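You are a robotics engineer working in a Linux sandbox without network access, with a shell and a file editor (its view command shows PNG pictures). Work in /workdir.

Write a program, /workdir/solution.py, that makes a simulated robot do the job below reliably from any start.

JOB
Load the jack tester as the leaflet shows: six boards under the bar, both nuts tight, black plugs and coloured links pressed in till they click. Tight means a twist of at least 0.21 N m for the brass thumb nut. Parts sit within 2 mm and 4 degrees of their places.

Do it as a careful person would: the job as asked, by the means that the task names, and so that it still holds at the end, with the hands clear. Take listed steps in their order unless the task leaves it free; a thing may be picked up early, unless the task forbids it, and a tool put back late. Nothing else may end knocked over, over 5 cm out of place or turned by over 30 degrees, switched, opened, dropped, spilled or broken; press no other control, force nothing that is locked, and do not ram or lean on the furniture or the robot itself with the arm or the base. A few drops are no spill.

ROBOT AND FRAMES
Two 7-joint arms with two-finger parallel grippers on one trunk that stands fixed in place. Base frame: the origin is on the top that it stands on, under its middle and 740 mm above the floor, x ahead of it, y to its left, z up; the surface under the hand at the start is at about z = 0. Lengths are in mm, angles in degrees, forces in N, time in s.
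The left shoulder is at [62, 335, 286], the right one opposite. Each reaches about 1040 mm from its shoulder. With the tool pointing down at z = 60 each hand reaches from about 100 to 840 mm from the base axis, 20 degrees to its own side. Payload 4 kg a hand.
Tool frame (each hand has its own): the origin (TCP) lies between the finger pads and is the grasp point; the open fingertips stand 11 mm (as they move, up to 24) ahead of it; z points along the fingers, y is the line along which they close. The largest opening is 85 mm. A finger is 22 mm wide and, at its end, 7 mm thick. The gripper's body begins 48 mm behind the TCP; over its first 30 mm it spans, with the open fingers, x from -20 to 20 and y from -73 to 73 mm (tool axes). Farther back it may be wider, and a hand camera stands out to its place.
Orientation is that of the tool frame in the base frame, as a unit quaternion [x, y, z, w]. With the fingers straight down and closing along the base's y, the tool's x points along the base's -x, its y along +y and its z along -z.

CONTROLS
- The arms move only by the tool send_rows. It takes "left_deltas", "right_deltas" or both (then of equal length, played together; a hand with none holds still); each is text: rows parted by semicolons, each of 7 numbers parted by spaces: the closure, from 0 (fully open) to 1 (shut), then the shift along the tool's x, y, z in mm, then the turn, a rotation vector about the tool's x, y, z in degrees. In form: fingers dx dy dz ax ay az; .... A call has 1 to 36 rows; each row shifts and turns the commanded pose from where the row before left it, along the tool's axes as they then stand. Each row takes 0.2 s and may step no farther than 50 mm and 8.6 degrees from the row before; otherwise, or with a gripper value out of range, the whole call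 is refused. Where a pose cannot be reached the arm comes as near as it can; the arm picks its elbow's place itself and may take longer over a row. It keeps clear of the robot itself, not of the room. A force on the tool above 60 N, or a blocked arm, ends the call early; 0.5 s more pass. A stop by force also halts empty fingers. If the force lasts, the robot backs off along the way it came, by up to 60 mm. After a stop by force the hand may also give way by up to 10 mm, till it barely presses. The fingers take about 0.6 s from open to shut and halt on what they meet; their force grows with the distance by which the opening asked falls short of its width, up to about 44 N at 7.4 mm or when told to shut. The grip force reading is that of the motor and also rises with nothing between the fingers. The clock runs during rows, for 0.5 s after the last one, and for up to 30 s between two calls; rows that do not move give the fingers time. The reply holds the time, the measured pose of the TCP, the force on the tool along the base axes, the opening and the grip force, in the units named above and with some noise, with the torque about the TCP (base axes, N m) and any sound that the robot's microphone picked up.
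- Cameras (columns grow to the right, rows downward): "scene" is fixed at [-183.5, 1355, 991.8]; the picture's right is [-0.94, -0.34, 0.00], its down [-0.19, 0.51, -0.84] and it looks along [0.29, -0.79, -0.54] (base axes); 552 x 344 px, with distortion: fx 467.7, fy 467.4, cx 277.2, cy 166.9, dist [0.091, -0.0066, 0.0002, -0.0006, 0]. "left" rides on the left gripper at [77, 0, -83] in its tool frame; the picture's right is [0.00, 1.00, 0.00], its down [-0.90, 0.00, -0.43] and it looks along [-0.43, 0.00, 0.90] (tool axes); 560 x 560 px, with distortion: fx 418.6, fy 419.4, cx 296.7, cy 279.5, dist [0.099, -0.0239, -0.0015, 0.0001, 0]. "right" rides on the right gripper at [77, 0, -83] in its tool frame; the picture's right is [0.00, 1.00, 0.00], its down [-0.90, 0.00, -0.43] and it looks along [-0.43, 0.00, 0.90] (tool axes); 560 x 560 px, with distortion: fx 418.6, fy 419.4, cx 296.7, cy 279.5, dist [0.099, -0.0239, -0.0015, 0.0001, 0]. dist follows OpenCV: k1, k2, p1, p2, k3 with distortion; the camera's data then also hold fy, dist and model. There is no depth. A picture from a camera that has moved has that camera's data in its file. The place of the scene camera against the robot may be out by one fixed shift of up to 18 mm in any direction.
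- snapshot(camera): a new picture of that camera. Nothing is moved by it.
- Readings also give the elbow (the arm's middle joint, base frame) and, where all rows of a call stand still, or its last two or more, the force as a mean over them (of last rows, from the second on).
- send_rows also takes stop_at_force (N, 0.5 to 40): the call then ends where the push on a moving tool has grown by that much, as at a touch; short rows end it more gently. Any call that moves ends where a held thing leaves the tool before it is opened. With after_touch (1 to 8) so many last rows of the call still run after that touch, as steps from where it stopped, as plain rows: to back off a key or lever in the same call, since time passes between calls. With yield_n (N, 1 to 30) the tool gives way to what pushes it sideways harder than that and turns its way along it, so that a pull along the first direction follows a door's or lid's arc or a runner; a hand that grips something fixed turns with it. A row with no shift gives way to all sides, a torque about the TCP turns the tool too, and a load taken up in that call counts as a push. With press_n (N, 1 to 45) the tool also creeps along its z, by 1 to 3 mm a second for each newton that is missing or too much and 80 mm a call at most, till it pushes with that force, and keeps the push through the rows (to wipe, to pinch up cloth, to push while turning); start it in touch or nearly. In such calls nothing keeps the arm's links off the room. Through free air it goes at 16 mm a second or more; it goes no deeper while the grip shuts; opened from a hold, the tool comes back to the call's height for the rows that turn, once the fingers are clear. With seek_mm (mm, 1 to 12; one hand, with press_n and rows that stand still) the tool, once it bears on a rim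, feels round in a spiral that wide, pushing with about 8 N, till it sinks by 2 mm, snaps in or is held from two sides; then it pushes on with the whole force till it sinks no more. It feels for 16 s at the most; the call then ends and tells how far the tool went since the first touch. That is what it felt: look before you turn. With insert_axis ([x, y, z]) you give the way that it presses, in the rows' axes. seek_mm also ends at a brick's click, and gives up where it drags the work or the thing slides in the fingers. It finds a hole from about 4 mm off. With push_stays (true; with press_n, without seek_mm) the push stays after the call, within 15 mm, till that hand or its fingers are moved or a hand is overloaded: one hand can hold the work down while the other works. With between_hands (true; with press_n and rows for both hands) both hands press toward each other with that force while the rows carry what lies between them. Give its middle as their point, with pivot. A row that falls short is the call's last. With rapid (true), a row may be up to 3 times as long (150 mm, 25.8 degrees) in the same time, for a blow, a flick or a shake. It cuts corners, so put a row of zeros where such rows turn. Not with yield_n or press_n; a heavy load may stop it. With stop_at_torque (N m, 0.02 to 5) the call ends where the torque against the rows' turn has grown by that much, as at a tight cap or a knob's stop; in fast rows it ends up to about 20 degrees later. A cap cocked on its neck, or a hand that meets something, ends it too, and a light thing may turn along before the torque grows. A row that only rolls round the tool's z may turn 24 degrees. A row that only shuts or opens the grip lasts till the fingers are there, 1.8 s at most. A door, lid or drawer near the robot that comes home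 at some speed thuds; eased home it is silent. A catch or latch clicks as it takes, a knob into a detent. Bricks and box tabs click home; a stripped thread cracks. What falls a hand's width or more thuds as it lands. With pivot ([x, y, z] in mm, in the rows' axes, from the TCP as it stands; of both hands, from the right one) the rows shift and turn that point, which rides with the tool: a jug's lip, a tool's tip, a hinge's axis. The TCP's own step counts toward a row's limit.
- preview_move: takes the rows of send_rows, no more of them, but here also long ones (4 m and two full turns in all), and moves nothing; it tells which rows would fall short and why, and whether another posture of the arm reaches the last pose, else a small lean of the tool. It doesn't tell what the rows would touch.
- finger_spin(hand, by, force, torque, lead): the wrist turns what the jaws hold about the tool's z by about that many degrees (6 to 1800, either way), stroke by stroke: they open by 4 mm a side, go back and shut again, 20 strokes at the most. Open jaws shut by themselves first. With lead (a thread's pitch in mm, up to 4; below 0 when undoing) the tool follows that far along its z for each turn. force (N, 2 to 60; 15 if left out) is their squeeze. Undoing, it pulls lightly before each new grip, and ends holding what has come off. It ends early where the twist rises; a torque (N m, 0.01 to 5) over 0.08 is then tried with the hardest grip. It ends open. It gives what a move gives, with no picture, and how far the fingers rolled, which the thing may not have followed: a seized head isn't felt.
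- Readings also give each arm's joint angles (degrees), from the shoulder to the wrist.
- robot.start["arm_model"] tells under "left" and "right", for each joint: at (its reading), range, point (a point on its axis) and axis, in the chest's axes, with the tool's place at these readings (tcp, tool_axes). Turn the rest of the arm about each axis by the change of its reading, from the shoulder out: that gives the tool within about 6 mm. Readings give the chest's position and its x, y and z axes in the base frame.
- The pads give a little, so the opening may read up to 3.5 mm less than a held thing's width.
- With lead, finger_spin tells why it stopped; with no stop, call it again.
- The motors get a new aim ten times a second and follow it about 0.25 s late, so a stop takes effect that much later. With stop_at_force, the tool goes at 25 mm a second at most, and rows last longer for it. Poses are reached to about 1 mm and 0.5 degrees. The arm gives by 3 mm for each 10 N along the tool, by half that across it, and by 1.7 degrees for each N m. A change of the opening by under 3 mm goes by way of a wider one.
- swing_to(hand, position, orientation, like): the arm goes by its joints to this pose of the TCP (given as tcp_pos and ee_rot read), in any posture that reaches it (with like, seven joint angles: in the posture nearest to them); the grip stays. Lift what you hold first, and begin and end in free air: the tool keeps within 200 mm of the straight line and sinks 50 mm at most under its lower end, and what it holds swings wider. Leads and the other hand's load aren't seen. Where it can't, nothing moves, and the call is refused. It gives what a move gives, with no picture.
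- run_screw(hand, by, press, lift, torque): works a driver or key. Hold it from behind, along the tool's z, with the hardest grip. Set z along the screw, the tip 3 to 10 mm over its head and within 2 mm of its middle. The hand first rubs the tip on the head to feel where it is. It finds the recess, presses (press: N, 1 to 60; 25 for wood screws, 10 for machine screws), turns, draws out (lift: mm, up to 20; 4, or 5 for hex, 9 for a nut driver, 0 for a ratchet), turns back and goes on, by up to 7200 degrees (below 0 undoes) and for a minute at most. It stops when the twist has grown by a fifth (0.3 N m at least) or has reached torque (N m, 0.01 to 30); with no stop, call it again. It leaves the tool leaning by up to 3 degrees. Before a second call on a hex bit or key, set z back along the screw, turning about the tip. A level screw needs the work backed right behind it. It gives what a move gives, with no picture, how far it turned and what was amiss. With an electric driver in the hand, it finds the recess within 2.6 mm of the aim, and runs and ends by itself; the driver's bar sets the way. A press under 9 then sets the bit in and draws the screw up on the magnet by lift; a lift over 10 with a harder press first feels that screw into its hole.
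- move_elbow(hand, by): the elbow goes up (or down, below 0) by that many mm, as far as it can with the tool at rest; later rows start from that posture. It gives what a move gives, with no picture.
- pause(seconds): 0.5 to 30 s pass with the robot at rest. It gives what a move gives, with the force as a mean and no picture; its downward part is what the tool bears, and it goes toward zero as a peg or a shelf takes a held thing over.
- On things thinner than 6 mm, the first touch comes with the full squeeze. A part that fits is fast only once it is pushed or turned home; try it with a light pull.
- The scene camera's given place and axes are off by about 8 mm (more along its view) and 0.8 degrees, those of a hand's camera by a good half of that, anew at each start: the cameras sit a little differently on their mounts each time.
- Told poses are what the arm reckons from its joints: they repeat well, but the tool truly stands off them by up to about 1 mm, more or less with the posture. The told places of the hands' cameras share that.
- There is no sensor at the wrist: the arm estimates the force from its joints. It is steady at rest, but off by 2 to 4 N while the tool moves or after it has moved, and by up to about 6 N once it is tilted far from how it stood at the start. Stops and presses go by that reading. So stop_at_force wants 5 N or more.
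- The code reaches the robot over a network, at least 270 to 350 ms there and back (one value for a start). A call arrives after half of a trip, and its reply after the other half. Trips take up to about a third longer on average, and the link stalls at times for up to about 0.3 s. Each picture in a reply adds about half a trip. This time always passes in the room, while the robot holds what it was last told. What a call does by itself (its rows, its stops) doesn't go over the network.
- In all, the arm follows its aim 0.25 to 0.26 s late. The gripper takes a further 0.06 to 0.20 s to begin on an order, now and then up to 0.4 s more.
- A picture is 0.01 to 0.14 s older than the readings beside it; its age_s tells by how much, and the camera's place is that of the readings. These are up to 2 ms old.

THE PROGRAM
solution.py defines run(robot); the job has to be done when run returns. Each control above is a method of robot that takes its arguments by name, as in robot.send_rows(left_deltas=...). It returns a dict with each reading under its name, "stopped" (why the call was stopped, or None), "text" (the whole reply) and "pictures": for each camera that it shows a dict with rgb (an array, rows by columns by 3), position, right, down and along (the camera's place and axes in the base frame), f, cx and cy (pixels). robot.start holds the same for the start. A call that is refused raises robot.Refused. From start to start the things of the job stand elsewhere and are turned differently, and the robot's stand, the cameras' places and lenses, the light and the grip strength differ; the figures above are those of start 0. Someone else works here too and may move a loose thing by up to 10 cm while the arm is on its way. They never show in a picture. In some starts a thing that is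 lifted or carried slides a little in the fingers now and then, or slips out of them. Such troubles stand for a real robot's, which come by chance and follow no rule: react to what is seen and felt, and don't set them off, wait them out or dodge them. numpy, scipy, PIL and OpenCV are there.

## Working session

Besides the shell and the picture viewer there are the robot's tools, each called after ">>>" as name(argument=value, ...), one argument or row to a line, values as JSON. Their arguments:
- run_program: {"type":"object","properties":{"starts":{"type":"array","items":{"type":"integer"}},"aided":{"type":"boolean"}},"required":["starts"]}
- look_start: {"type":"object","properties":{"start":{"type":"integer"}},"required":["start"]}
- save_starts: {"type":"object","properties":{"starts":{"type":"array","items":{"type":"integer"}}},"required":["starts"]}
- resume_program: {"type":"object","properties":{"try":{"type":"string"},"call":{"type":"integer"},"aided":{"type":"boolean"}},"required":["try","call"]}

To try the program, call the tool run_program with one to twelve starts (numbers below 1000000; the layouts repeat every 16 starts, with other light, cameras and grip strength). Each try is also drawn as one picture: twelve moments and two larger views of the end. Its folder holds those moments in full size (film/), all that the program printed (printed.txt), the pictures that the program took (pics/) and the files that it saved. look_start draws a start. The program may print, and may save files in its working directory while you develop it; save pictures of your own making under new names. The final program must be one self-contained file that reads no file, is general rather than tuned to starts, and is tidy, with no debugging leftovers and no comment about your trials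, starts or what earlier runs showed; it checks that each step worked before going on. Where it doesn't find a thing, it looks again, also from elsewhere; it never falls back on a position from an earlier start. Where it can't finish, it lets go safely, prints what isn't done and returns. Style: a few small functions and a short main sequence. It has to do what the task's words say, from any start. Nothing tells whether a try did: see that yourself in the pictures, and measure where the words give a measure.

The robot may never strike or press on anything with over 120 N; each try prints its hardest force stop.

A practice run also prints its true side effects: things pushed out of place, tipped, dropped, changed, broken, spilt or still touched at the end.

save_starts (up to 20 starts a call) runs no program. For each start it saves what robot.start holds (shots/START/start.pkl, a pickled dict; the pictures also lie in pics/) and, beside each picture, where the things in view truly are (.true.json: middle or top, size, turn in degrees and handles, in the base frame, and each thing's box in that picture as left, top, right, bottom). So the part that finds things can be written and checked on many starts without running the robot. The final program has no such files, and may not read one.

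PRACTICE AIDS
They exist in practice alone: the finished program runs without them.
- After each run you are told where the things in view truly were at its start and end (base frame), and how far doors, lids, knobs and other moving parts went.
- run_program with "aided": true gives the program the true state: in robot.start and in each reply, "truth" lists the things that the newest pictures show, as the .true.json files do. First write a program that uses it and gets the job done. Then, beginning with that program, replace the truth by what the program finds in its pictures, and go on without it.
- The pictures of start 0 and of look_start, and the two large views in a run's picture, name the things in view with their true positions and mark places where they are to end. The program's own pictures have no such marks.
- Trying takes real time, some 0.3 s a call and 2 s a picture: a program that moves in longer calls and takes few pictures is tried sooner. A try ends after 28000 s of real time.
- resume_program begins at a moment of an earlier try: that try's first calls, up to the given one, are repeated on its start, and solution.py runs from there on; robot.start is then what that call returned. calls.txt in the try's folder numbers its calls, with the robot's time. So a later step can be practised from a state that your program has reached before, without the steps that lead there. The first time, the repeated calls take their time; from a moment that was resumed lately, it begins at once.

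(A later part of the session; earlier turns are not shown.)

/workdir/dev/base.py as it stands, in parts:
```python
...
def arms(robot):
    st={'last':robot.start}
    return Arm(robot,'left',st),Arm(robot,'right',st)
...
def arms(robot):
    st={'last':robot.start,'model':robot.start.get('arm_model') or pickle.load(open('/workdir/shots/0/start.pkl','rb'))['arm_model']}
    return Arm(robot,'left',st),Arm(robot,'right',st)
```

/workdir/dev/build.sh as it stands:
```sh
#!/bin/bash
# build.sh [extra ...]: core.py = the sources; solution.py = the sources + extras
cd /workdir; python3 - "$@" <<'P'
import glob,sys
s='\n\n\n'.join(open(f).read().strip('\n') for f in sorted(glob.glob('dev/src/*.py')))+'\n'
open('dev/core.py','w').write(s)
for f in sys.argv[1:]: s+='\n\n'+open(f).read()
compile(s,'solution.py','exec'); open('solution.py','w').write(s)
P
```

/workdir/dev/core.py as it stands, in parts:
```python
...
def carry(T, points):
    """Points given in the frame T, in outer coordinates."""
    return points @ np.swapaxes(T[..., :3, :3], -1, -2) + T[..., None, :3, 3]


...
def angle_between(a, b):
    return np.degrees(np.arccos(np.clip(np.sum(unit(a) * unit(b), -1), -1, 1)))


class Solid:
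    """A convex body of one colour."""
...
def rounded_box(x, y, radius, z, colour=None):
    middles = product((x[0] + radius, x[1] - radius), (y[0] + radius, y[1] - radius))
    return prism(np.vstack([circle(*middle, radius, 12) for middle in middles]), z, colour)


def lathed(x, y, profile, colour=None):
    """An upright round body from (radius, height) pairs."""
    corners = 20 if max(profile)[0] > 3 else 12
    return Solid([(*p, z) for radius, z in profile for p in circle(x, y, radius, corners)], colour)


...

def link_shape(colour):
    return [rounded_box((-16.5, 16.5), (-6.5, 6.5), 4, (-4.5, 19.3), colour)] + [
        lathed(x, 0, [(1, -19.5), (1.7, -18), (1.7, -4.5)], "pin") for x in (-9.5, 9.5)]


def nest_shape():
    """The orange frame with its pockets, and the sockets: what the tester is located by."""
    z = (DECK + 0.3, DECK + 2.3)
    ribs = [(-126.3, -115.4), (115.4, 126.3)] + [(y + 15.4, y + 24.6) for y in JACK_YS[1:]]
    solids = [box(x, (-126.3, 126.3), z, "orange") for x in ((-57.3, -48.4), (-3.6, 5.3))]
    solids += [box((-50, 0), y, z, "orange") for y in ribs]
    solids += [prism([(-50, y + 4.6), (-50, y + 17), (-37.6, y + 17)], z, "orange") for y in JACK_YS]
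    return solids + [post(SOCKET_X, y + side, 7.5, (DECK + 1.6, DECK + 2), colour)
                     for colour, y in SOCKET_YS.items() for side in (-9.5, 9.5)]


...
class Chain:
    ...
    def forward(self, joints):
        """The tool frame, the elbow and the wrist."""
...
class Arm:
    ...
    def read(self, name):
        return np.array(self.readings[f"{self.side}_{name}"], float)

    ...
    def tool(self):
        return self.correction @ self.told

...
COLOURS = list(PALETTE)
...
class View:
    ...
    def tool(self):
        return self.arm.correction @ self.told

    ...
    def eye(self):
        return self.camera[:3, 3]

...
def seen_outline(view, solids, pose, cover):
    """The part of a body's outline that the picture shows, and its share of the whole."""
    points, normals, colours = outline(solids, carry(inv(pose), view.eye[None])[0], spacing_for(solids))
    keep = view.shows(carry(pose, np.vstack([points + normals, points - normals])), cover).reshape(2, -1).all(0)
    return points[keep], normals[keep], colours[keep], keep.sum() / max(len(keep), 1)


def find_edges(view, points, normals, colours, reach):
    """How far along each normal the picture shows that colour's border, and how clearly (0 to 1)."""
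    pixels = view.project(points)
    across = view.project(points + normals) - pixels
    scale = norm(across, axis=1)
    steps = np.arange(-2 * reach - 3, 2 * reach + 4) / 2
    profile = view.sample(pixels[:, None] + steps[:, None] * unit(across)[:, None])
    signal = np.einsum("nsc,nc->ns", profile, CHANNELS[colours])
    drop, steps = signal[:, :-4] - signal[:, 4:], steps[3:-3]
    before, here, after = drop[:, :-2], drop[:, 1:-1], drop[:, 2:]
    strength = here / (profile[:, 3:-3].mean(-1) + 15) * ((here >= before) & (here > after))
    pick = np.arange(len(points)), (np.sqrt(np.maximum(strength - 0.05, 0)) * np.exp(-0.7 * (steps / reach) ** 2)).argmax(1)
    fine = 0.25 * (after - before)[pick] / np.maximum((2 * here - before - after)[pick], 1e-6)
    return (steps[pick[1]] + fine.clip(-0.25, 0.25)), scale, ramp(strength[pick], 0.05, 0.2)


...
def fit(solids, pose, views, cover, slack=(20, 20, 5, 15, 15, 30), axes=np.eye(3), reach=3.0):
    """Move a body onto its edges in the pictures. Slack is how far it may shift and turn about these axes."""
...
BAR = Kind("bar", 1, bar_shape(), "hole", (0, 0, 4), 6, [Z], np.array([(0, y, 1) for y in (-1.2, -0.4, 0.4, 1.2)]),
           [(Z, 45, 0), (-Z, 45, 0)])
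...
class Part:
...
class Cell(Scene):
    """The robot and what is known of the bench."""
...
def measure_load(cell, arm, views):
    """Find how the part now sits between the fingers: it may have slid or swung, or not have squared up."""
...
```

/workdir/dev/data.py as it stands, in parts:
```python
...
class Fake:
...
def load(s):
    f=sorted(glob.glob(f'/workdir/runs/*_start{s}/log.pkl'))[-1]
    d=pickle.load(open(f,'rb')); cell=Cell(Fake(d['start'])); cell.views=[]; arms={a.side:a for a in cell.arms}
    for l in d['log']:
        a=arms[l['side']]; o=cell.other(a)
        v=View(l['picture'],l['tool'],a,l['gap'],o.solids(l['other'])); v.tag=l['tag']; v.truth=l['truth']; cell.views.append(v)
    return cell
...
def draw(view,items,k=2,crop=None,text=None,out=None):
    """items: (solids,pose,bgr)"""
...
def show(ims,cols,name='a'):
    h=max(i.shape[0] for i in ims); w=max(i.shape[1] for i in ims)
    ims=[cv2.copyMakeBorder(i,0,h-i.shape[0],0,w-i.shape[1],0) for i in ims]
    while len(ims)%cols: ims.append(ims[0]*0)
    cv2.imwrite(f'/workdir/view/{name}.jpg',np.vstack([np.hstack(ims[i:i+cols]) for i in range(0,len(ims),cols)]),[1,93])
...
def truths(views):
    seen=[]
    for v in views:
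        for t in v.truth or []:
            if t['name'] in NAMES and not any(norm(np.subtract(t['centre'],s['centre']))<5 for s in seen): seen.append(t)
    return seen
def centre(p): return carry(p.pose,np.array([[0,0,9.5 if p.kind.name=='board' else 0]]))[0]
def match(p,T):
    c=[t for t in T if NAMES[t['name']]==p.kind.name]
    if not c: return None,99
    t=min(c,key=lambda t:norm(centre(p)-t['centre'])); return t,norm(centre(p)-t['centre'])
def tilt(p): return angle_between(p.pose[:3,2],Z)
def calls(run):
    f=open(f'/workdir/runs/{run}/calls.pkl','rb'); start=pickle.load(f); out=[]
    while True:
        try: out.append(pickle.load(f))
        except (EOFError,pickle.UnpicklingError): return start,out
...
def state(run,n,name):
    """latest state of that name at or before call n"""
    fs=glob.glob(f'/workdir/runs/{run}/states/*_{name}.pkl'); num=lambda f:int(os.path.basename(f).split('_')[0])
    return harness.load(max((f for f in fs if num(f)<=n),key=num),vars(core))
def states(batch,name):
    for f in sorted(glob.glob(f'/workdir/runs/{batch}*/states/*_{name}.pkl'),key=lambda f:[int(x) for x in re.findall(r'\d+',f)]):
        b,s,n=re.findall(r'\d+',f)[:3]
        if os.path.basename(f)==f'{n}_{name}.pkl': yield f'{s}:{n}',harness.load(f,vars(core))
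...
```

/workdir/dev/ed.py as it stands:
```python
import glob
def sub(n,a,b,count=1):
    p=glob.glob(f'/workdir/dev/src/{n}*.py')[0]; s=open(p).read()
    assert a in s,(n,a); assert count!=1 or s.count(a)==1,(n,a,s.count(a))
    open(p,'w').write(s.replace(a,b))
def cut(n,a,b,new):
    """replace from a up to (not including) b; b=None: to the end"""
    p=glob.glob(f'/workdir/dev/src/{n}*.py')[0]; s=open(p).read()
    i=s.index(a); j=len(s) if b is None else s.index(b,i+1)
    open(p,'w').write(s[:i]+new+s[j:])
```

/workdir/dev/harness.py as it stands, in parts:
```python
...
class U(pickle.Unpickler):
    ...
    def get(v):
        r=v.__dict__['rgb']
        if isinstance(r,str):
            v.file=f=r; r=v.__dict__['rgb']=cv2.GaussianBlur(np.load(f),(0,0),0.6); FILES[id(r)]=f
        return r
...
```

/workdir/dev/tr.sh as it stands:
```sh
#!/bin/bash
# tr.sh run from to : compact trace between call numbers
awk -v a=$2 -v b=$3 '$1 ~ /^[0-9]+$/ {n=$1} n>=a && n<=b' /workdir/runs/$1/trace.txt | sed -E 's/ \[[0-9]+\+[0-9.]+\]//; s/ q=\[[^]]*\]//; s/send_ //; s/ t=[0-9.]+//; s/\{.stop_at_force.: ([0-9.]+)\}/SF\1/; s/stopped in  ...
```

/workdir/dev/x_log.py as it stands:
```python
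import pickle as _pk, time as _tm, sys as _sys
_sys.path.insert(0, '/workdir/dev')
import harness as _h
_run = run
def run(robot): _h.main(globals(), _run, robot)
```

```bash
cd /workdir/dev && cat > t_a.py <<'E'
from data import *
rows=[]
for run in sorted(os.listdir('/workdir/runs')):
    if not os.path.exists(f'/workdir/runs/{run}/calls.pkl') or run<'005': continue
    try: start,cs=calls(run)
    except Exception as e: continue
    if 'arm_model' not in start: continue
    cell=Cell(Fake(start)); arms={a.side:a for a in cell.arms}; n=0
    for name,k,r in cs:
        if name=='swing_to':
            a=arms[k['hand']]; q0=a.joints; q1=np.array(k['like'])
            T=a.chain.forward(np.linspace(q0,q1,30))[0]
            ref=isinstance(r,str)
            if a.read('grasp_force')>8:
                up=T[:,2,:3]; tl=angle_between(up,up[0]); te=angle_between(up,up[-1])
                rows.append((tl[-1],'REF' if ref else 'ok ',run,n,round(tl.max()),round((tl+te).max()-tl[-1]),round(abs(q1-q0)[:6].max()),round(abs(q1-q0).sum())))
        if not isinstance(r,str):
            n+=1
            if name!='snapshot': cell.arms[0].readings.update(r)
print(len(rows))
for r in sorted(rows)[::-1]:
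    if r[0]>15 or r[1]=='REF': print(round(r[0]),*r[1:])
E
python3 t_a.py | tr -s ' ' | head -80
```

```text
105
92 REF 014_start4 852 93 41 50 294
91 ok 014_start4 1176 91 10 84 275
90 REF 014_start4 619 90 7 107 264
90 REF 014_start4 619 90 9 109 283
90 ok 014_start4 1228 90 27 47 300
90 ok 014_start4 1064 90 27 48 284
90 ok 014_start4 581 90 32 51 396
90 REF 014_start4 580 90 33 34 289
90 REF 014_start4 580 90 35 50 293
90 REF 014_start4 580 90 32 25 254
90 REF 014_start4 580 90 32 25 268
90 ok 014_start4 526 90 4 79 276
90 ok 014_start4 931 90 33 53 403
90 REF 014_start4 489 90 24 47 316
90 REF 014_start4 489 90 21 58 269
90 REF 014_start4 489 90 22 49 287
90 ok 014_start4 1079 90 12 59 226
90 ok 014_start4 1105 90 14 66 254
83 ok 014_start4 1127 83 12 58 253
79 ok 014_start4 1207 79 25 52 298
75 ok 014_start4 660 75 2 61 194
70 ok 014_start4 852 70 15 52 291
69 ok 014_start4 492 69 3 50 217
53 ok 014_start4 491 53 3 51 219
50 REF 014_start4 620 50 1 63 174
50 REF 014_start4 620 50 1 60 166
49 REF 014_start4 620 49 1 66 179
49 ok 014_start4 722 49 18 84 335
48 REF 014_start4 620 48 1 68 182
43 ok 014_start4 721 43 0 43 43
33 ok 014_start12 370 33 1 32 93
33 ok 014_start4 464 33 1 37 107
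30 ok 014_start4 659 30 3 61 195
29 ok 014_start4 465 29 1 38 108
26 ok 014_start12 371 26 1 36 125
24 ok 014_start4 908 24 2 10 117
24 ok 014_start12 369 24 0 29 112
23 ok 014_start4 853 23 0 62 124
20 ok 014_start4 310 20 0 51 145
```

```bash
cd /workdir/dev && ./tr.sh 014_start4 840 1267 330 | grep -E "seek|take_hold|measure_load|lower|click_in|PRINT|lay_down|take " | sed -E "s/'insert_axis': \[[^]]*\],//; s/\{'press_n': 24,'seek_mm': 3\}/SEEK/" | tr -s ' ' | cut -c1-230
```

```text
 # take bluelink[-161,20,6]t90s0.73
 # take_hold left w33 gap43 cost5.0 tilt45 skew[0. 0.] at[133.1 -97. 25.5]
 # PRINT Trying again: there is no way to put the blue link down.
 # lay_down 
 # take bluelink[-159,60,18]t2s0.87
 # take_hold left w13 gap23 cost0.9 tilt2 skew[0. 0.] at[155.6 -44.3 42.6]
 # measure_load -> blue link lean0 nv2 s0.59 [-0.6 -0.5 0.1 -0. 2.2 -0.1]
 # lower -> [-0.1 0. 9.6 0.3 0.1 -0.1]
885 l n=2 SEEK p=[360.0,-196.8,67.0] F=[-0.2,-0.5,1.1] gap=12.9/23.9 the left tool went since the first touch: [0.2,0.1,-9.0] | heard: snap | STOP2: it sank and bears again,or is held from two sides
 # click_in -> True [-0.2 0.4 -0.3 0.8 0.4 0.2]
 # take yellowlink[94,-376,15]t107s0.64
 # take_hold right w33 gap43 cost4.0 tilt17 skew[0. 0.] at[ 422.4 -485.9 32.3]
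 # lay_down 
 # take yellowlink[180,-301,7]t90s0.81
 # take_hold right w33 gap43 cost5.0 tilt45 skew[0. 0.] at[ 483.4 -426.8 25.5]
 # measure_load -> yellow link lean45 nv2 s0.65 [ 0.6 0.2 0.9 0. 4.1 -0.2]
 # lower -> [ 0.2 -0.5 15.7 -0.1 0. 0. ]
945 r n=2 SEEK p=[378.3,-105.0,67.8] F=[2.9,-2.0,3.8] gap=32.6/23.8 the right tool went since the first touch: [0.1,0.8,-16.6] | heard: snap | STOP2: it sank and bears again,or is held from two sides
 # click_in -> True [-1.8 0.1 0.7 -0.3 4.8 -0.1]
 # take redlink[-149,-197,19]t0s0.89
 # take_hold left w33 gap43 cost2.3 tilt15 skew[0. 0.] at[ 169.3 -300.7 44.8]
 # measure_load -> red link lean15 nv2 s0.64 [-0.5 0.3 0. -0.1 -7.6 -0. ]
 # measure_load -> red link lean7 nv2 s0.66 [-0.2 -0. -0.1 0. -3.2 -0. ]
 # lower -> [ 0.5 0.2 15.4 -0.1 -0.1 0.2]
993 l n=2 SEEK p=[355.4,-14.9,76.1] F=[-0.3,-2.5,0.2] gap=32.6/23.9 the left tool went since the first touch: [-4.8,-0.1,-7.5] | STOP2: it sank and bears again,or is held from two sides
 # click_in -> False [-4.5 0.2 7.7 -0.1 0.1 0.1]
 # measure_load -> red link lean4 nv2 s0.67 [ 0.1 -0.1 -0.1 -0. -0.2 0. ]
 # lower -> [ 0.3 -0.1 15.4 -0.1 0.2 0.1]
1004 l n=2 SEEK p=[362.8,-28.7,81.1] F=[3.6,-0.9,4.7] gap=32.6/23.6 the left tool went since the first touch: [2.8,-13.4,-2.6]
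 # click_in -> False [ 3.7 -13.3 12.8 0.5 -1.2 0.3]
 # PRINT Trying again: the red link did not go in.
 # lay_down 
 # take redlink[-176,110,6]t90s0.80
 # take_hold left w33 gap43 cost1.7 tilt0 skew[0. 0.] at[129.5 -0.4 24.6]
 # lay_down 
 # take redlink[-160,100,6]t90s0.77
 # take_hold right w33 gap43 cost2.0 tilt0 skew[0. 0.] at[154.7 5.4 24.6]
 # lay_down 
 # take redlink[-160,41,6]t90s0.74
 # take_hold right w33 gap43 cost4.8 tilt45 skew[0. 0.] at[155.4 -39.9 25.5]
 # measure_load -> red link lean45 nv2 s0.36 [-0.2 -0.1 0.3 -0. -2.4 -0. ]
 # lower -> [ 1.4 0.1 8.1 -0.1 -0.3 -0. ]
1074 r n=2 SEEK p=[381.9,-14.5,69.1] F=[-2.9,-8.3,8.2] gap=32.6/24.4 the right tool went since the first touch: [0.6,0.2,-3.8]
 # click_in -> False [ 1.6 0.4 2.7 -0.6 0.8 -1. ]
 # PRINT Trying again: there is no way to put the red link down.
 # lay_down 
 # take redlink[178,301,6]t90s0.80
 # take_hold right w33 gap43 cost5.2 tilt45 skew[0. 0.] at[472. 208. 25.5]
 # measure_load -> red link lean45 nv2 s0.43 [-0.2 0. 1.7 -0.1 4.6 0.2]
 # lower -> [ 0.6 0.1 15.9 0. 0. -0.1]
1118 r n=2 SEEK p=[376.3,-15.5,84.2] F=[0.7,-3.7,11.3] gap=32.6/23.8 the right tool went since the first touch: [-2.4,-0.7,-1.6]
 # click_in -> False [-1.5 -1.3 14.2 -0.1 -0.1 2.2]
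 # measure_load -> red link lean41 nv2 s0.71 [-1.5 -0.3 -2.3 -0. -7.5 -0.1]
 # PRINT Trying again: there is no way to put the red link down.
 # lay_down 
 # take redlink[181,299,7]t90s0.78
 # take_hold right w33 gap43 cost1.9 tilt0 skew[0. 0.] at[486.4 200. 24.6]
 # lay_down 
 # take redlink[219,301,7]t91s0.80
 # take_hold right w33 gap43 cost5.6 tilt46 skew[0. 0.] at[509.6 195. 26.4]
 # measure_load -> red link lean45 nv2 s0.39 [-0.4 -0.2 1.3 0. -0.2 -0.1]
 # lower -> [ 1.1 0.3 9. 0.1 -0.3 -0.3]
1186 r n=2 SEEK p=[380.7,-15.4,70.6] F=[3.2,3.9,12.5] gap=32.6/24.3 the right tool went since the first touch: [-0.3,-0.7,-4.1]
 # click_in -> False [ 0.5 -0.4 2.6 0.9 0.2 0.4]
 # measure_load -> red link lean45 nv2 s0.41 [ 1.7 0.1 0.8 -0.1 6.2 0.2]
 # lower -> [-0. 0.4 15.5 0.2 0.1 -0.1]
1197 r n=2 SEEK p=[378.9,-14.6,83.4] F=[-0.7,-8.6,12.0] gap=32.6/24.0 the right tool went since the first touch: [-0.5,-0.1,-1.4]
 # click_in -> False [-0.3 -0.7 13.8 -0.6 0.4 2.1]
 # measure_load -> red link lean39 nv2 s0.82 [ -2. -0.2 -2.9 0. -10.9 0. ]
 # PRINT Trying again: the red link did not go in.
 # lay_down 
 # take redlink[-160,1,6]t90s0.74
 # take_hold right w33 gap43 cost4.8 tilt45 skew[0. 0.] at[155.6 -79.9 25.5]
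 # measure_load -> red link lean45 nv2 s0.43 [ 1.4 -0.1 1. 0. 5.5 -0.1]
 # lower -> [-0.4 0.5 15.3 0.1 0.1 -0.1]
1238 r n=2 SEEK p=[378.7,-14.8,66.6] F=[0.3,-3.5,1.9] gap=33.3/23.7 the right tool went since the first touch: [0.6,-0.3,-17.3] | heard: snap | STOP2: it sank and bears again,or is held from two sides
 # click_in -> True [-2.4 -0.3 0.2 -0.8 6.6 0.1]
 # PRINT The tester is loaded.
```

```bash
cd /workdir/dev && ls ../runs/014_start4/states | grep measure_load | sort -n | tr '\n' ' '; cat > t_a.py <<'E'
from data import *
ims=[]
for n in (943,991,1002,1072,1116,1184):
    cell,arm,views=state('014_start4',n,'measure_load')
    b=measure_load(cell,arm,views)
    for v in views:
        ims.append(draw(v,[(b.kind.shape,b.pose,(0,255,0)),(nest_shape()[-6:],cell.tester,(255,255,0))],k=4,crop=(b.pose[:3,3]-8*Z,42),text=f'{n} {b.score:.2f}',out=380))
show(ims,4)
E
python3 t_a.py
```

```text
66_measure_load.pkl 94_measure_load.pkl 124_measure_load.pkl 155_measure_load.pkl 190_measure_load.pkl 222_measure_load.pkl 314_measure_load.pkl 319_measure_load.pkl 357_measure_load.pkl 412_measure_load.pkl 470_measure_load.pkl 495_measure_load.pkl 530_measure_load.pkl 588_measure_load.pkl 667_measure_load.pkl 728_measure_load.pkl 775_measure_load.pkl 785_measure_load.pkl 799_measure_load.pkl 878_measure_load.pkl 938_measure_load.pkl 982_measure_load.pkl 989_measure_load.pkl 999_measure_load.pkl 1070_measure_load.pkl 1111_measure_load.pkl 1124_measure_load.pkl 1182_measure_load.pkl 1192_measure_load.pkl 1205_measure_load.pkl 1234_measure_load.pkl 
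```

View /workdir/view/a.jpg

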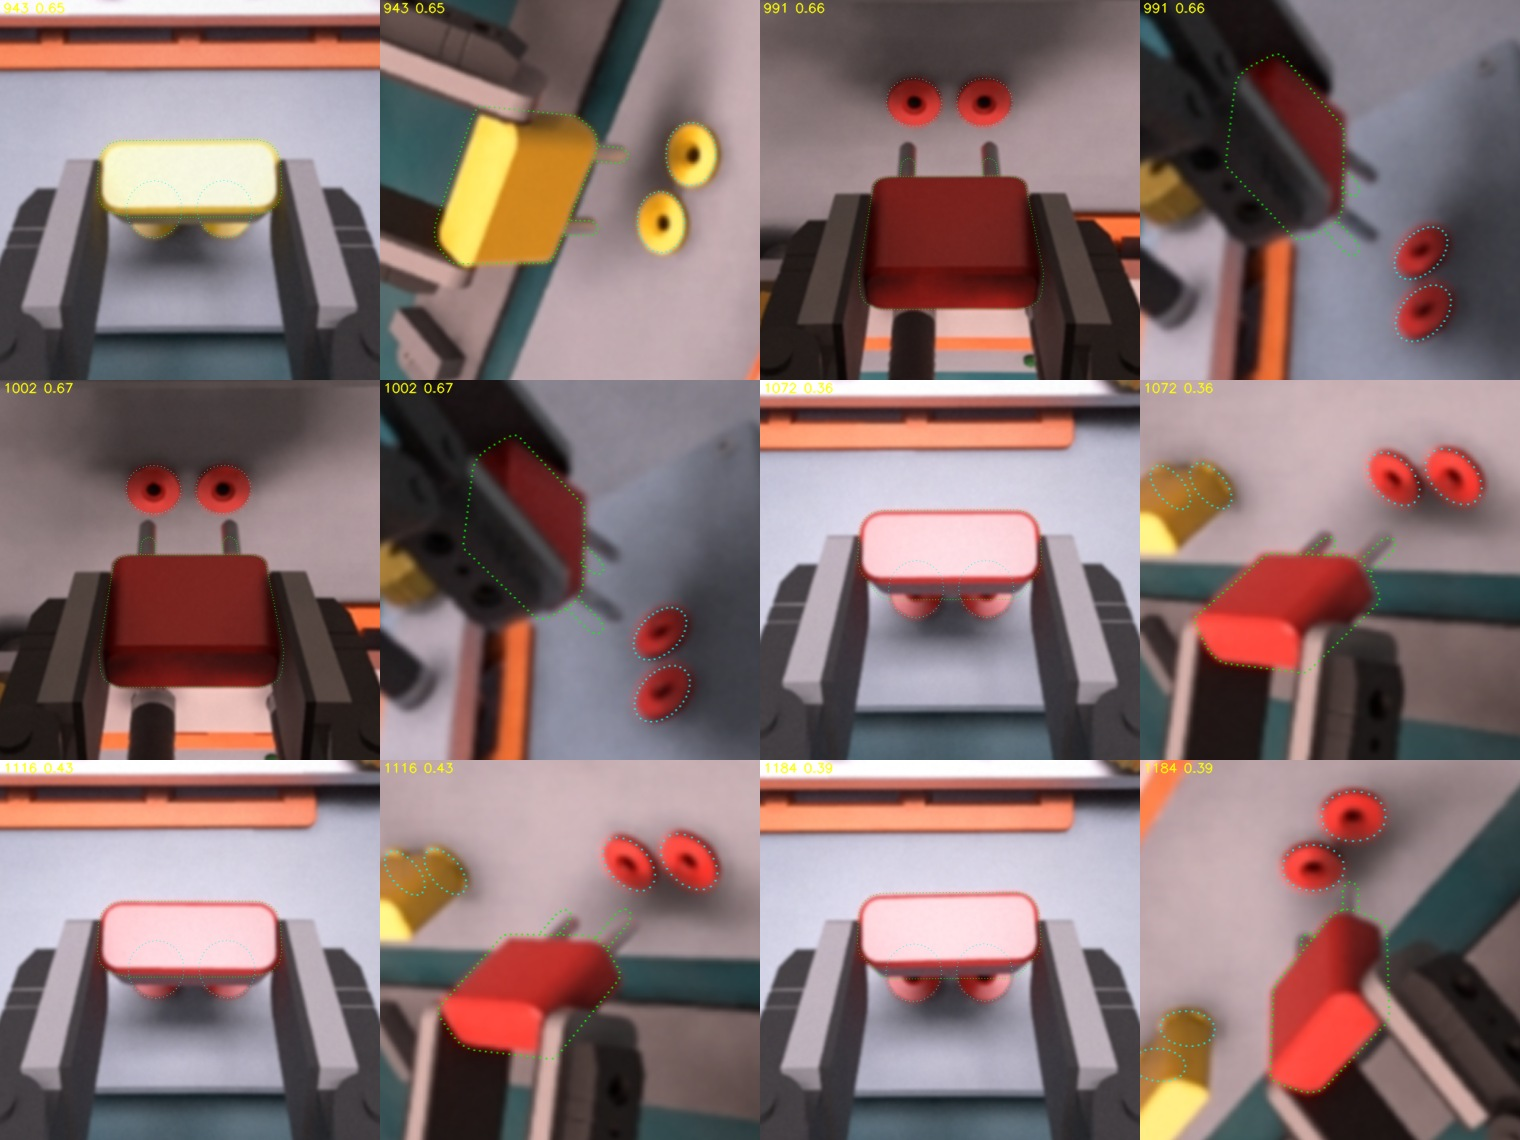

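```bash
cd /workdir/dev && cat t_ml.py two.sh; cat > t_a.py <<'E'
from data import *
for n in (991,1072):
    cell,arm,views=state('014_start4',n,'measure_load')
    for v in views: print([t for t in v.truth if 'red link' in t['name']])
E
python3 t_a.py; ls ../runs
```

```text
from data import *
ims=[]
for a in sys.argv[2:]:
    s,n=a.split(':'); cell,arm,views=state(f'{sys.argv[1]}_start{s}',int(n),'measure_load')
    prior=arm.tool@arm.load.in_hand; f=measure_load(cell,arm,views); k=arm.load.part.kind
    for v in views: ims.append(draw(v,[(k.shape,f.pose,(0,255,0)),(nest_shape(),cell.tester,(255,0,255))],4 if k is not BAR else 2,(f.middle,38 if k is not BAR else 150),f'{a} {f.score:.2f}',390))
show(ims,4)
#!/bin/bash
# two.sh script args: run halves in parallel, then montage /tmp/ims*.pkl -> view/a.jpg
s=$1; shift; rm -f /tmp/ims?.pkl; export OMP_NUM_THREADS=1 OPENBLAS_NUM_THREADS=1
python3 $s 0 "$@" > /tmp/o0 2>&1 & python3 $s 1 "$@" > /tmp/o1 2>&1; wait; cat /tmp/o0 /tmp/o1
python3 -c "
from data import *
ims=[i for f in sorted(glob.glob('/tmp/ims?.pkl')) for i in pickle.load(open(f,'rb'))]
print(len(ims),'pictures')
if ims: show(ims[:${MAXI:-32}],${COLS:-8})"
[{'name': 'red link plug', 'centre': [361.0, -15.0, 82.0], 'size': [33.0, 13.0, 39.0], 'yaw': 90.0, 'tilt': 8, 'foot_top_z': [62.0, 102.0]}]
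[{'name': 'red link plug', 'centre': [361.0, -15.0, 82.0], 'size': [33.0, 13.0, 39.0], 'yaw': 90.0, 'tilt': 8, 'foot_top_z': [62.0, 102.0]}]
[{'name': 'red link plug', 'centre': [359.0, -15.0, 82.0], 'size': [33.0, 13.0, 39.0], 'yaw': 90.0, 'tilt': 0, 'foot_top_z': [62.0, 102.0]}]
[{'name': 'red link plug', 'centre': [359.0, -15.0, 82.0], 'size': [33.0, 13.0, 39.0], 'yaw': 90.0, 'tilt': 0, 'foot_top_z': [63.0, 102.0]}]
002_start0
003_start1
004_start1
005_start12
005_start14
006_start14
007_start0
007_start10
007_start11
007_start12
007_start13
007_start14
007_start15
007_start2
007_start3
007_start4
007_start7
007_start9
008_start1
009_start1
010_start0
010_start10
010_start11
010_start12
010_start13
010_start14
010_start2
010_start4
010_start5
010_start6
010_start7
010_start8
011_start11
011_start14
011_start3
011_start30
011_start4
011_start46
011_start78
011_start94
012_start14
012_start30
012_start46
012_start78
013_start11
013_start78
014_start12
014_start4
```

```bash
cd /workdir/dev && cat > t_a.py <<'E'
from data import *
ims=[]
for n in (943,982,991,1072,1116,1184):
    cell,arm,views=state('014_start4',n,'measure_load')
    prior=arm.tool@arm.load.in_hand
    b=measure_load(cell,arm,views)
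    t=[t for t in views[-1].truth if b.kind.name in t['name']][0]
    print(n,t['centre'],t['tilt'],t['yaw'],t['foot_top_z'],'prior',prior[:3,3],prior[:3,2],'fit',b.pose[:3,3],b.pose[:3,2],cell.tester[:3,3])
    for v in views[1:]:
        ims.append(draw(v,[(b.kind.shape,b.pose,(0,255,0)),(b.kind.shape,prior,(255,0,0)),(nest_shape()[-6:],cell.tester,(255,255,0))],k=6,crop=(b.pose[:3,3]-4*Z,32),text=f'{n} {b.score:.2f}',out=500))
show(ims,3)
E
python3 t_a.py
```

```text
943 [361.0, -105.0, 81.0] 1 -90.0 [61.0, 100.0] prior [ 361.02 -105.38   81.15] [ 0. -0.  1.] fit [ 359.99 -105.23   80.95] [ 0.07 -0.01  1.  ] [ 315.22 -105.1     0.  ]
982 [360.0, -15.0, 81.0] 0 90.0 [62.0, 101.0] prior [360.04 -15.1   81.17] [0. 0. 1.] fit [359.53 -15.43  81.26] [0.13 0.   0.99] [ 315.22 -105.1     0.  ]
991 [361.0, -15.0, 82.0] 8 90.0 [62.0, 102.0] prior [360.36 -14.93  81.79] [-0. -0.  1.] fit [360.19 -14.9   81.88] [ 0.06 -0.    1.  ] [ 315.22 -105.1     0.  ]
1072 [359.0, -15.0, 82.0] 0 90.0 [63.0, 102.0] prior [360.07 -15.39  81.95] [0. 0. 1.] fit [360.05 -15.52  81.59] [-0.04  0.    1.  ] [ 315.22 -105.1     0.  ]
1116 [361.0, -15.0, 79.0] 1 90.0 [60.0, 99.0] prior [360.91 -15.48  81.02] [-0.    0.01  1.  ] fit [359.85 -15.48  79.73] [0.08 0.01 1.  ] [ 315.22 -105.1     0.  ]
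1184 [358.0, -15.0, 81.0] 1 91.0 [61.0, 100.0] prior [359.78 -14.8   81.5 ] [ 0. -0.  1.] fit [359.16 -15.    80.32] [-0. -0.  1.] [ 315.22 -105.1     0.  ]
```

View /workdir/view/a.jpg

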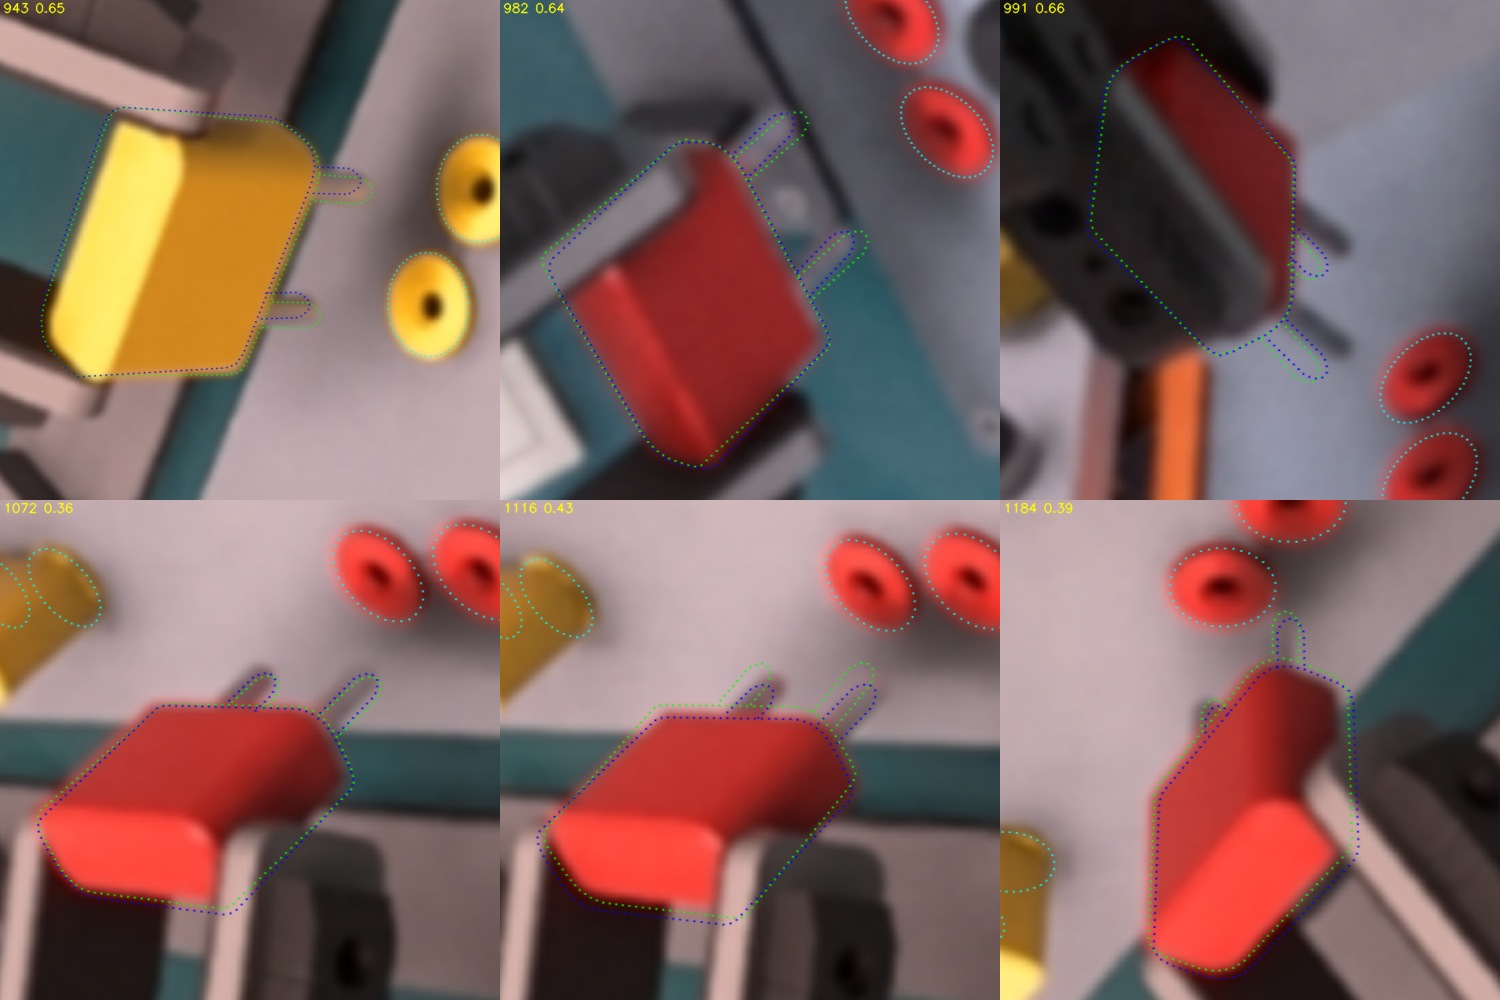

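```bash
cd /workdir/dev && cat > t_a.py <<'E'
from data import *
ims=[]
for n in (878,982):
    cell,arm,views=state('014_start4',n,'measure_load')
    prior=arm.tool@arm.load.in_hand
    for v in views:
        ims.append(draw(v,[(arm.load.part.kind.shape,prior,(255,255,0))],k=6,crop=(prior[:3,3]+2*Z,27),text=f'{n}',out=500))
for n in (865,965):
    cell,part,seat=state('014_start4',n,'take')
    for v in part.views[:1]:
        ims.append(draw(v,[(part.kind.shape,part.pose,(255,255,0))],k=6,crop=(part.pose[:3,3]+2*Z,27),text=f'{n}',out=500))
show([np.uint8(255*(i/255)**0.65) for i in ims],3)
E
python3 t_a.py
```

```text
(no output)
```

View /workdir/view/a.jpg

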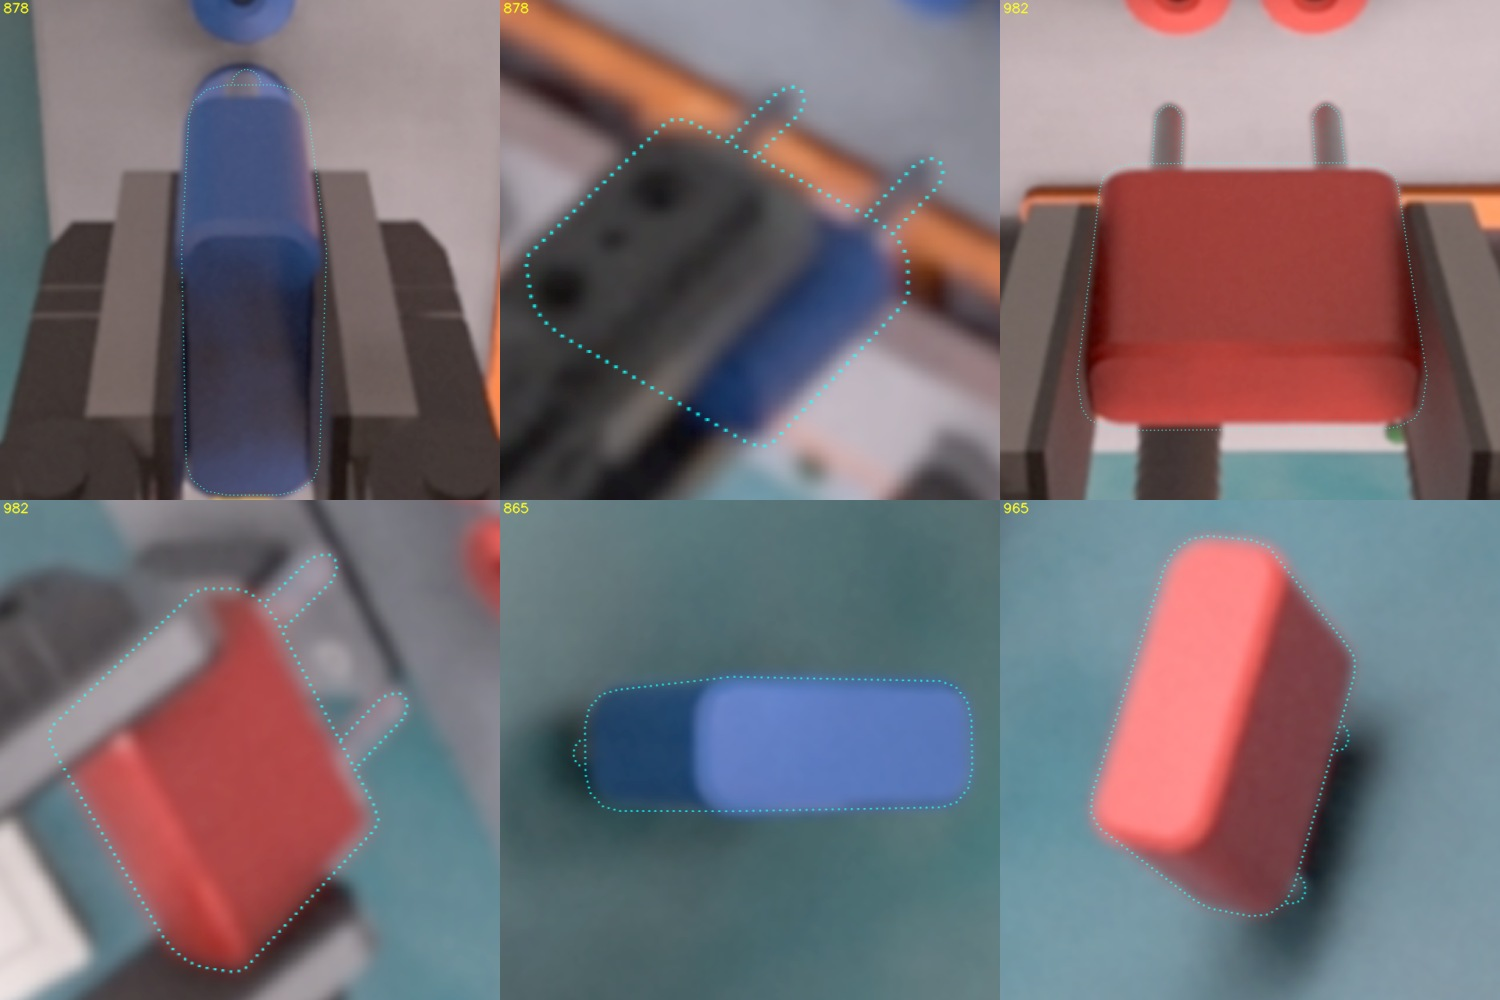

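```bash
cd /workdir/dev && cat > t_a.py <<'E'
from data import *
sets=[]
for tag,(cell,part,seat) in states('014','take'):
    if 'link' in part.kind.name: sets.append((tag,part.kind.colour,part.pose,part.views,cell.cover()))
for tag,(cell,arm,views) in states('014','measure_load'):
    k=arm.load.part.kind
    if 'link' in k.name and tag.split(':')[1] in('878','938','982','1070','1111','1182','1234'): sets.append((tag,k.colour,arm.tool@arm.load.in_hand,views,cell.cover()))
def shape(col,L=16.5,W=6.5,r=4,top=19.5,bot=-4.5,ct=1,cb=1):
    ring=lambda i,z:rounded_box((-L+i,L-i),(-W+i,W-i),r-i,(z,z+1e-3)).points
    return [Solid(np.vstack([ring(cb,bot),ring(0,bot+cb),ring(0,top-ct),ring(ct,top)]),col)]+[Solid(s.points) for s in link_shape(col)[1:]]
def ev(**k):
    tot=[];tl=[]
    for tag,col,pose,views,cover in sets:
        S=shape(col,**k); p=fit(S,pose,views,cover,reach=1.5); tl.append(round(angle_between(p[:3,2],Z)))
        for v in views:
            b=seen_outline(v,S,p,cover)
            if len(b[0]):
                m,s,c=find_edges(v,carry(p,b[0]),b[1]@p[:3,:3].T,b[2],4); tot.append(np.sum(c*np.exp(-(m/s/0.25)**2))/len(m))
    return np.mean(tot),tl
print(len(sets))
for k in [dict(ct=.01,cb=.01),{},dict(ct=1.4),dict(ct=.7),dict(cb=.6),dict(cb=1.4),dict(r=3.3),dict(r=4.6),dict(bot=-4),dict(bot=-5),dict(L=16.3,W=6.3)]: print(k,*ev(**k))
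E
python3 t_a.py
```

```text
21
{'ct': 0.01, 'cb': 0.01} 0.506196232699493 [0, 94, 88, 2, 109, 100, 1, 94, 101, 87, 88, 79, 89, 88, 4, 3, 12, 2, 7, 2, 1]
{} 0.6429019715984496 [1, 92, 88, 0, 107, 89, 1, 92, 89, 91, 90, 91, 91, 92, 1, 2, 2, 1, 6, 3, 1]
{'ct': 1.4} 0.6155884580517514 [1, 92, 90, 1, 106, 90, 2, 91, 89, 92, 91, 91, 92, 92, 0, 2, 1, 1, 6, 3, 1]
{'ct': 0.7} 0.6498429106766107 [1, 92, 88, 0, 107, 89, 1, 92, 90, 90, 90, 90, 91, 92, 2, 1, 3, 1, 3, 3, 1]
{'cb': 0.6} 0.6422585043527413 [1, 93, 87, 0, 107, 89, 1, 93, 90, 90, 90, 89, 90, 90, 2, 1, 5, 1, 7, 3, 1]
{'cb': 1.4} 0.6145016105155783 [1, 91, 90, 1, 106, 89, 2, 91, 89, 92, 91, 91, 92, 93, 1, 2, 1, 2, 6, 3, 1]
{'r': 3.3} 0.5831601294851441 [1, 93, 89, 0, 106, 89, 1, 92, 89, 91, 91, 90, 92, 93, 2, 1, 2, 1, 6, 3, 1]
{'r': 4.6} 0.6270283115908456 [1, 92, 88, 1, 107, 90, 1, 92, 89, 91, 90, 91, 91, 92, 0, 2, 1, 1, 6, 3, 1]
{'bot': -4} 0.5805794638941107 [1, 89, 91, 1, 106, 89, 2, 89, 89, 92, 91, 92, 93, 93, 1, 2, 1, 2, 6, 3, 2]
{'bot': -5} 0.6218686011659591 [0, 95, 86, 0, 108, 90, 1, 94, 91, 89, 87, 86, 88, 89, 2, 1, 5, 1, 7, 2, 1]
{'L': 16.3, 'W': 6.3} 0.5858346906785873 [2, 92, 89, 2, 107, 90, 3, 91, 89, 92, 91, 92, 92, 92, 1, 4, 0, 2, 5, 2, 2]
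```

```bash
cd /workdir/dev && rm -rf /tmp/src_bak2 && cp -r src /tmp/src_bak2 && cat > t_load.py <<'E'
from data import *
ims=[];out={}
for i,(tag,(cell,arm,views)) in enumerate(states(sys.argv[2],'measure_load')):
    if i%2!=int(sys.argv[1]): continue
    k=arm.load.part.kind
    if len(sys.argv)>3 and sys.argv[3] not in k.name: continue
    if not hasattr(arm.load,'askew'): arm.load.askew=np.eye(4)
    prior=Part(k,arm.tool@arm.load.in_hand); b=measure_load(cell,arm,views)
    t,d=match(b,truths(views[::-1]))
    if t is None: continue
    f=lambda p:f"{(centre(p)-t['centre']).round(1)} t{tilt(p):.0f}".replace('[ ','[')
    bad=norm((centre(b)-t['centre'])[:2])>1.2 or abs(centre(b)-t['centre'])[2]>1.6 or abs(tilt(b)-t['tilt'])>2.5
    if bad or os.environ.get('ALL'):
        print(tag,k.name[-5:],f'w{arm.load.hold.width} nv{len(views)} true t{t["tilt"]} prior',f(prior),'fit',f(b),f's{b.score:.2f}')
        for v in (views*2)[:2]: ims.append(draw(v,[(k.shape,b.pose,(0,255,0))],4 if k is not BAR else 2,(b.pose[:3,3],32 if k is not BAR else 150),tag,260))
    out.setdefault(k.name[-4:],[]).append(bad)
print({k:(sum(v),len(v)) for k,v in out.items()})
pickle.dump(ims,open(f'/tmp/ims{sys.argv[1]}.pkl','wb'))
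E
python3 - <<'E'
from ed import *
cut('20','def link_shape','def nest_shape','''def link_shape(colour):
    core, chamfers = rounded_box((-16.5, 16.5), (-6.5, 6.5), 4, (-3.6, 18.6)), rounded_box((-15.6, 15.6), (-5.6, 5.6), 3.1, (-4.5, 19.5))
    return [Solid(np.vstack([core.points, chamfers.points]), colour)] + [
        lathed(x, 0, [(1, -19.5), (1.7, -18), (1.7, -4.5)], "pin") for x in (-9.5, 9.5)]


''')
sub('45','''    drop, steps = signal[:, :-4] - signal[:, 4:], steps[3:-3]
''','''    drop, steps = signal[:, :-4] - signal[:, 4:], steps[3:-3]
    drop = np.where(colours[:, None] == COLOURS.index("pin"), np.abs(drop), drop)  # metal may look light or dark
''')
E
./build.sh dev/x_log.py; COLS=6 ./two.sh t_load.py 014 | tr -s ' '
```

```text
4:190 board w11 nv2 true t1 prior [0.7 -0.9 -0.6] t0 fit [-0.2 -2. -2.7] t1 s0.69
4:938 link w33 nv2 true t1 prior [0. -0.4 0.2] t0 fit [-1.6 -0.3 -0.3] t6 s0.83
4:1192 link w33 nv2 true t1 prior [0.7 -1. -0.1] t0 fit [-0.8 -0.9 1. ] t5 s0.50
4:1234 link w33 nv2 true t0 prior [0.4 -0.1 0. ] t0 fit [-1.1 -0.2 0.8] t5 s0.53
{'oard': (np.int64(1), 6), 'bar': (np.int64(0), 2), 'nut': (np.int64(0), 1), 'plug': (np.int64(0), 3), 'link': (np.int64(3), 6)}
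4:495 plug w13 nv1 true t0 prior [-0.1 -0.9 1.1] t0 fit [0.1 -1. 0.6] t5 s0.33
4:1111 link w33 nv2 true t1 prior [-0.1 -0.5 2. ] t0 fit [-1.4 -0.4 0.7] t5 s0.53
12:178 board w11 nv2 true t0 prior [-0.2 1.1 2. ] t0 fit [-0.2 1.6 0.8] t2 s0.55
{'oard': (np.int64(1), 7), 'bar': (np.int64(0), 1), 'nut': (np.int64(0), 2), 'plug': (np.int64(1), 3), 'link': (np.int64(1), 5)}
14 pictures
```

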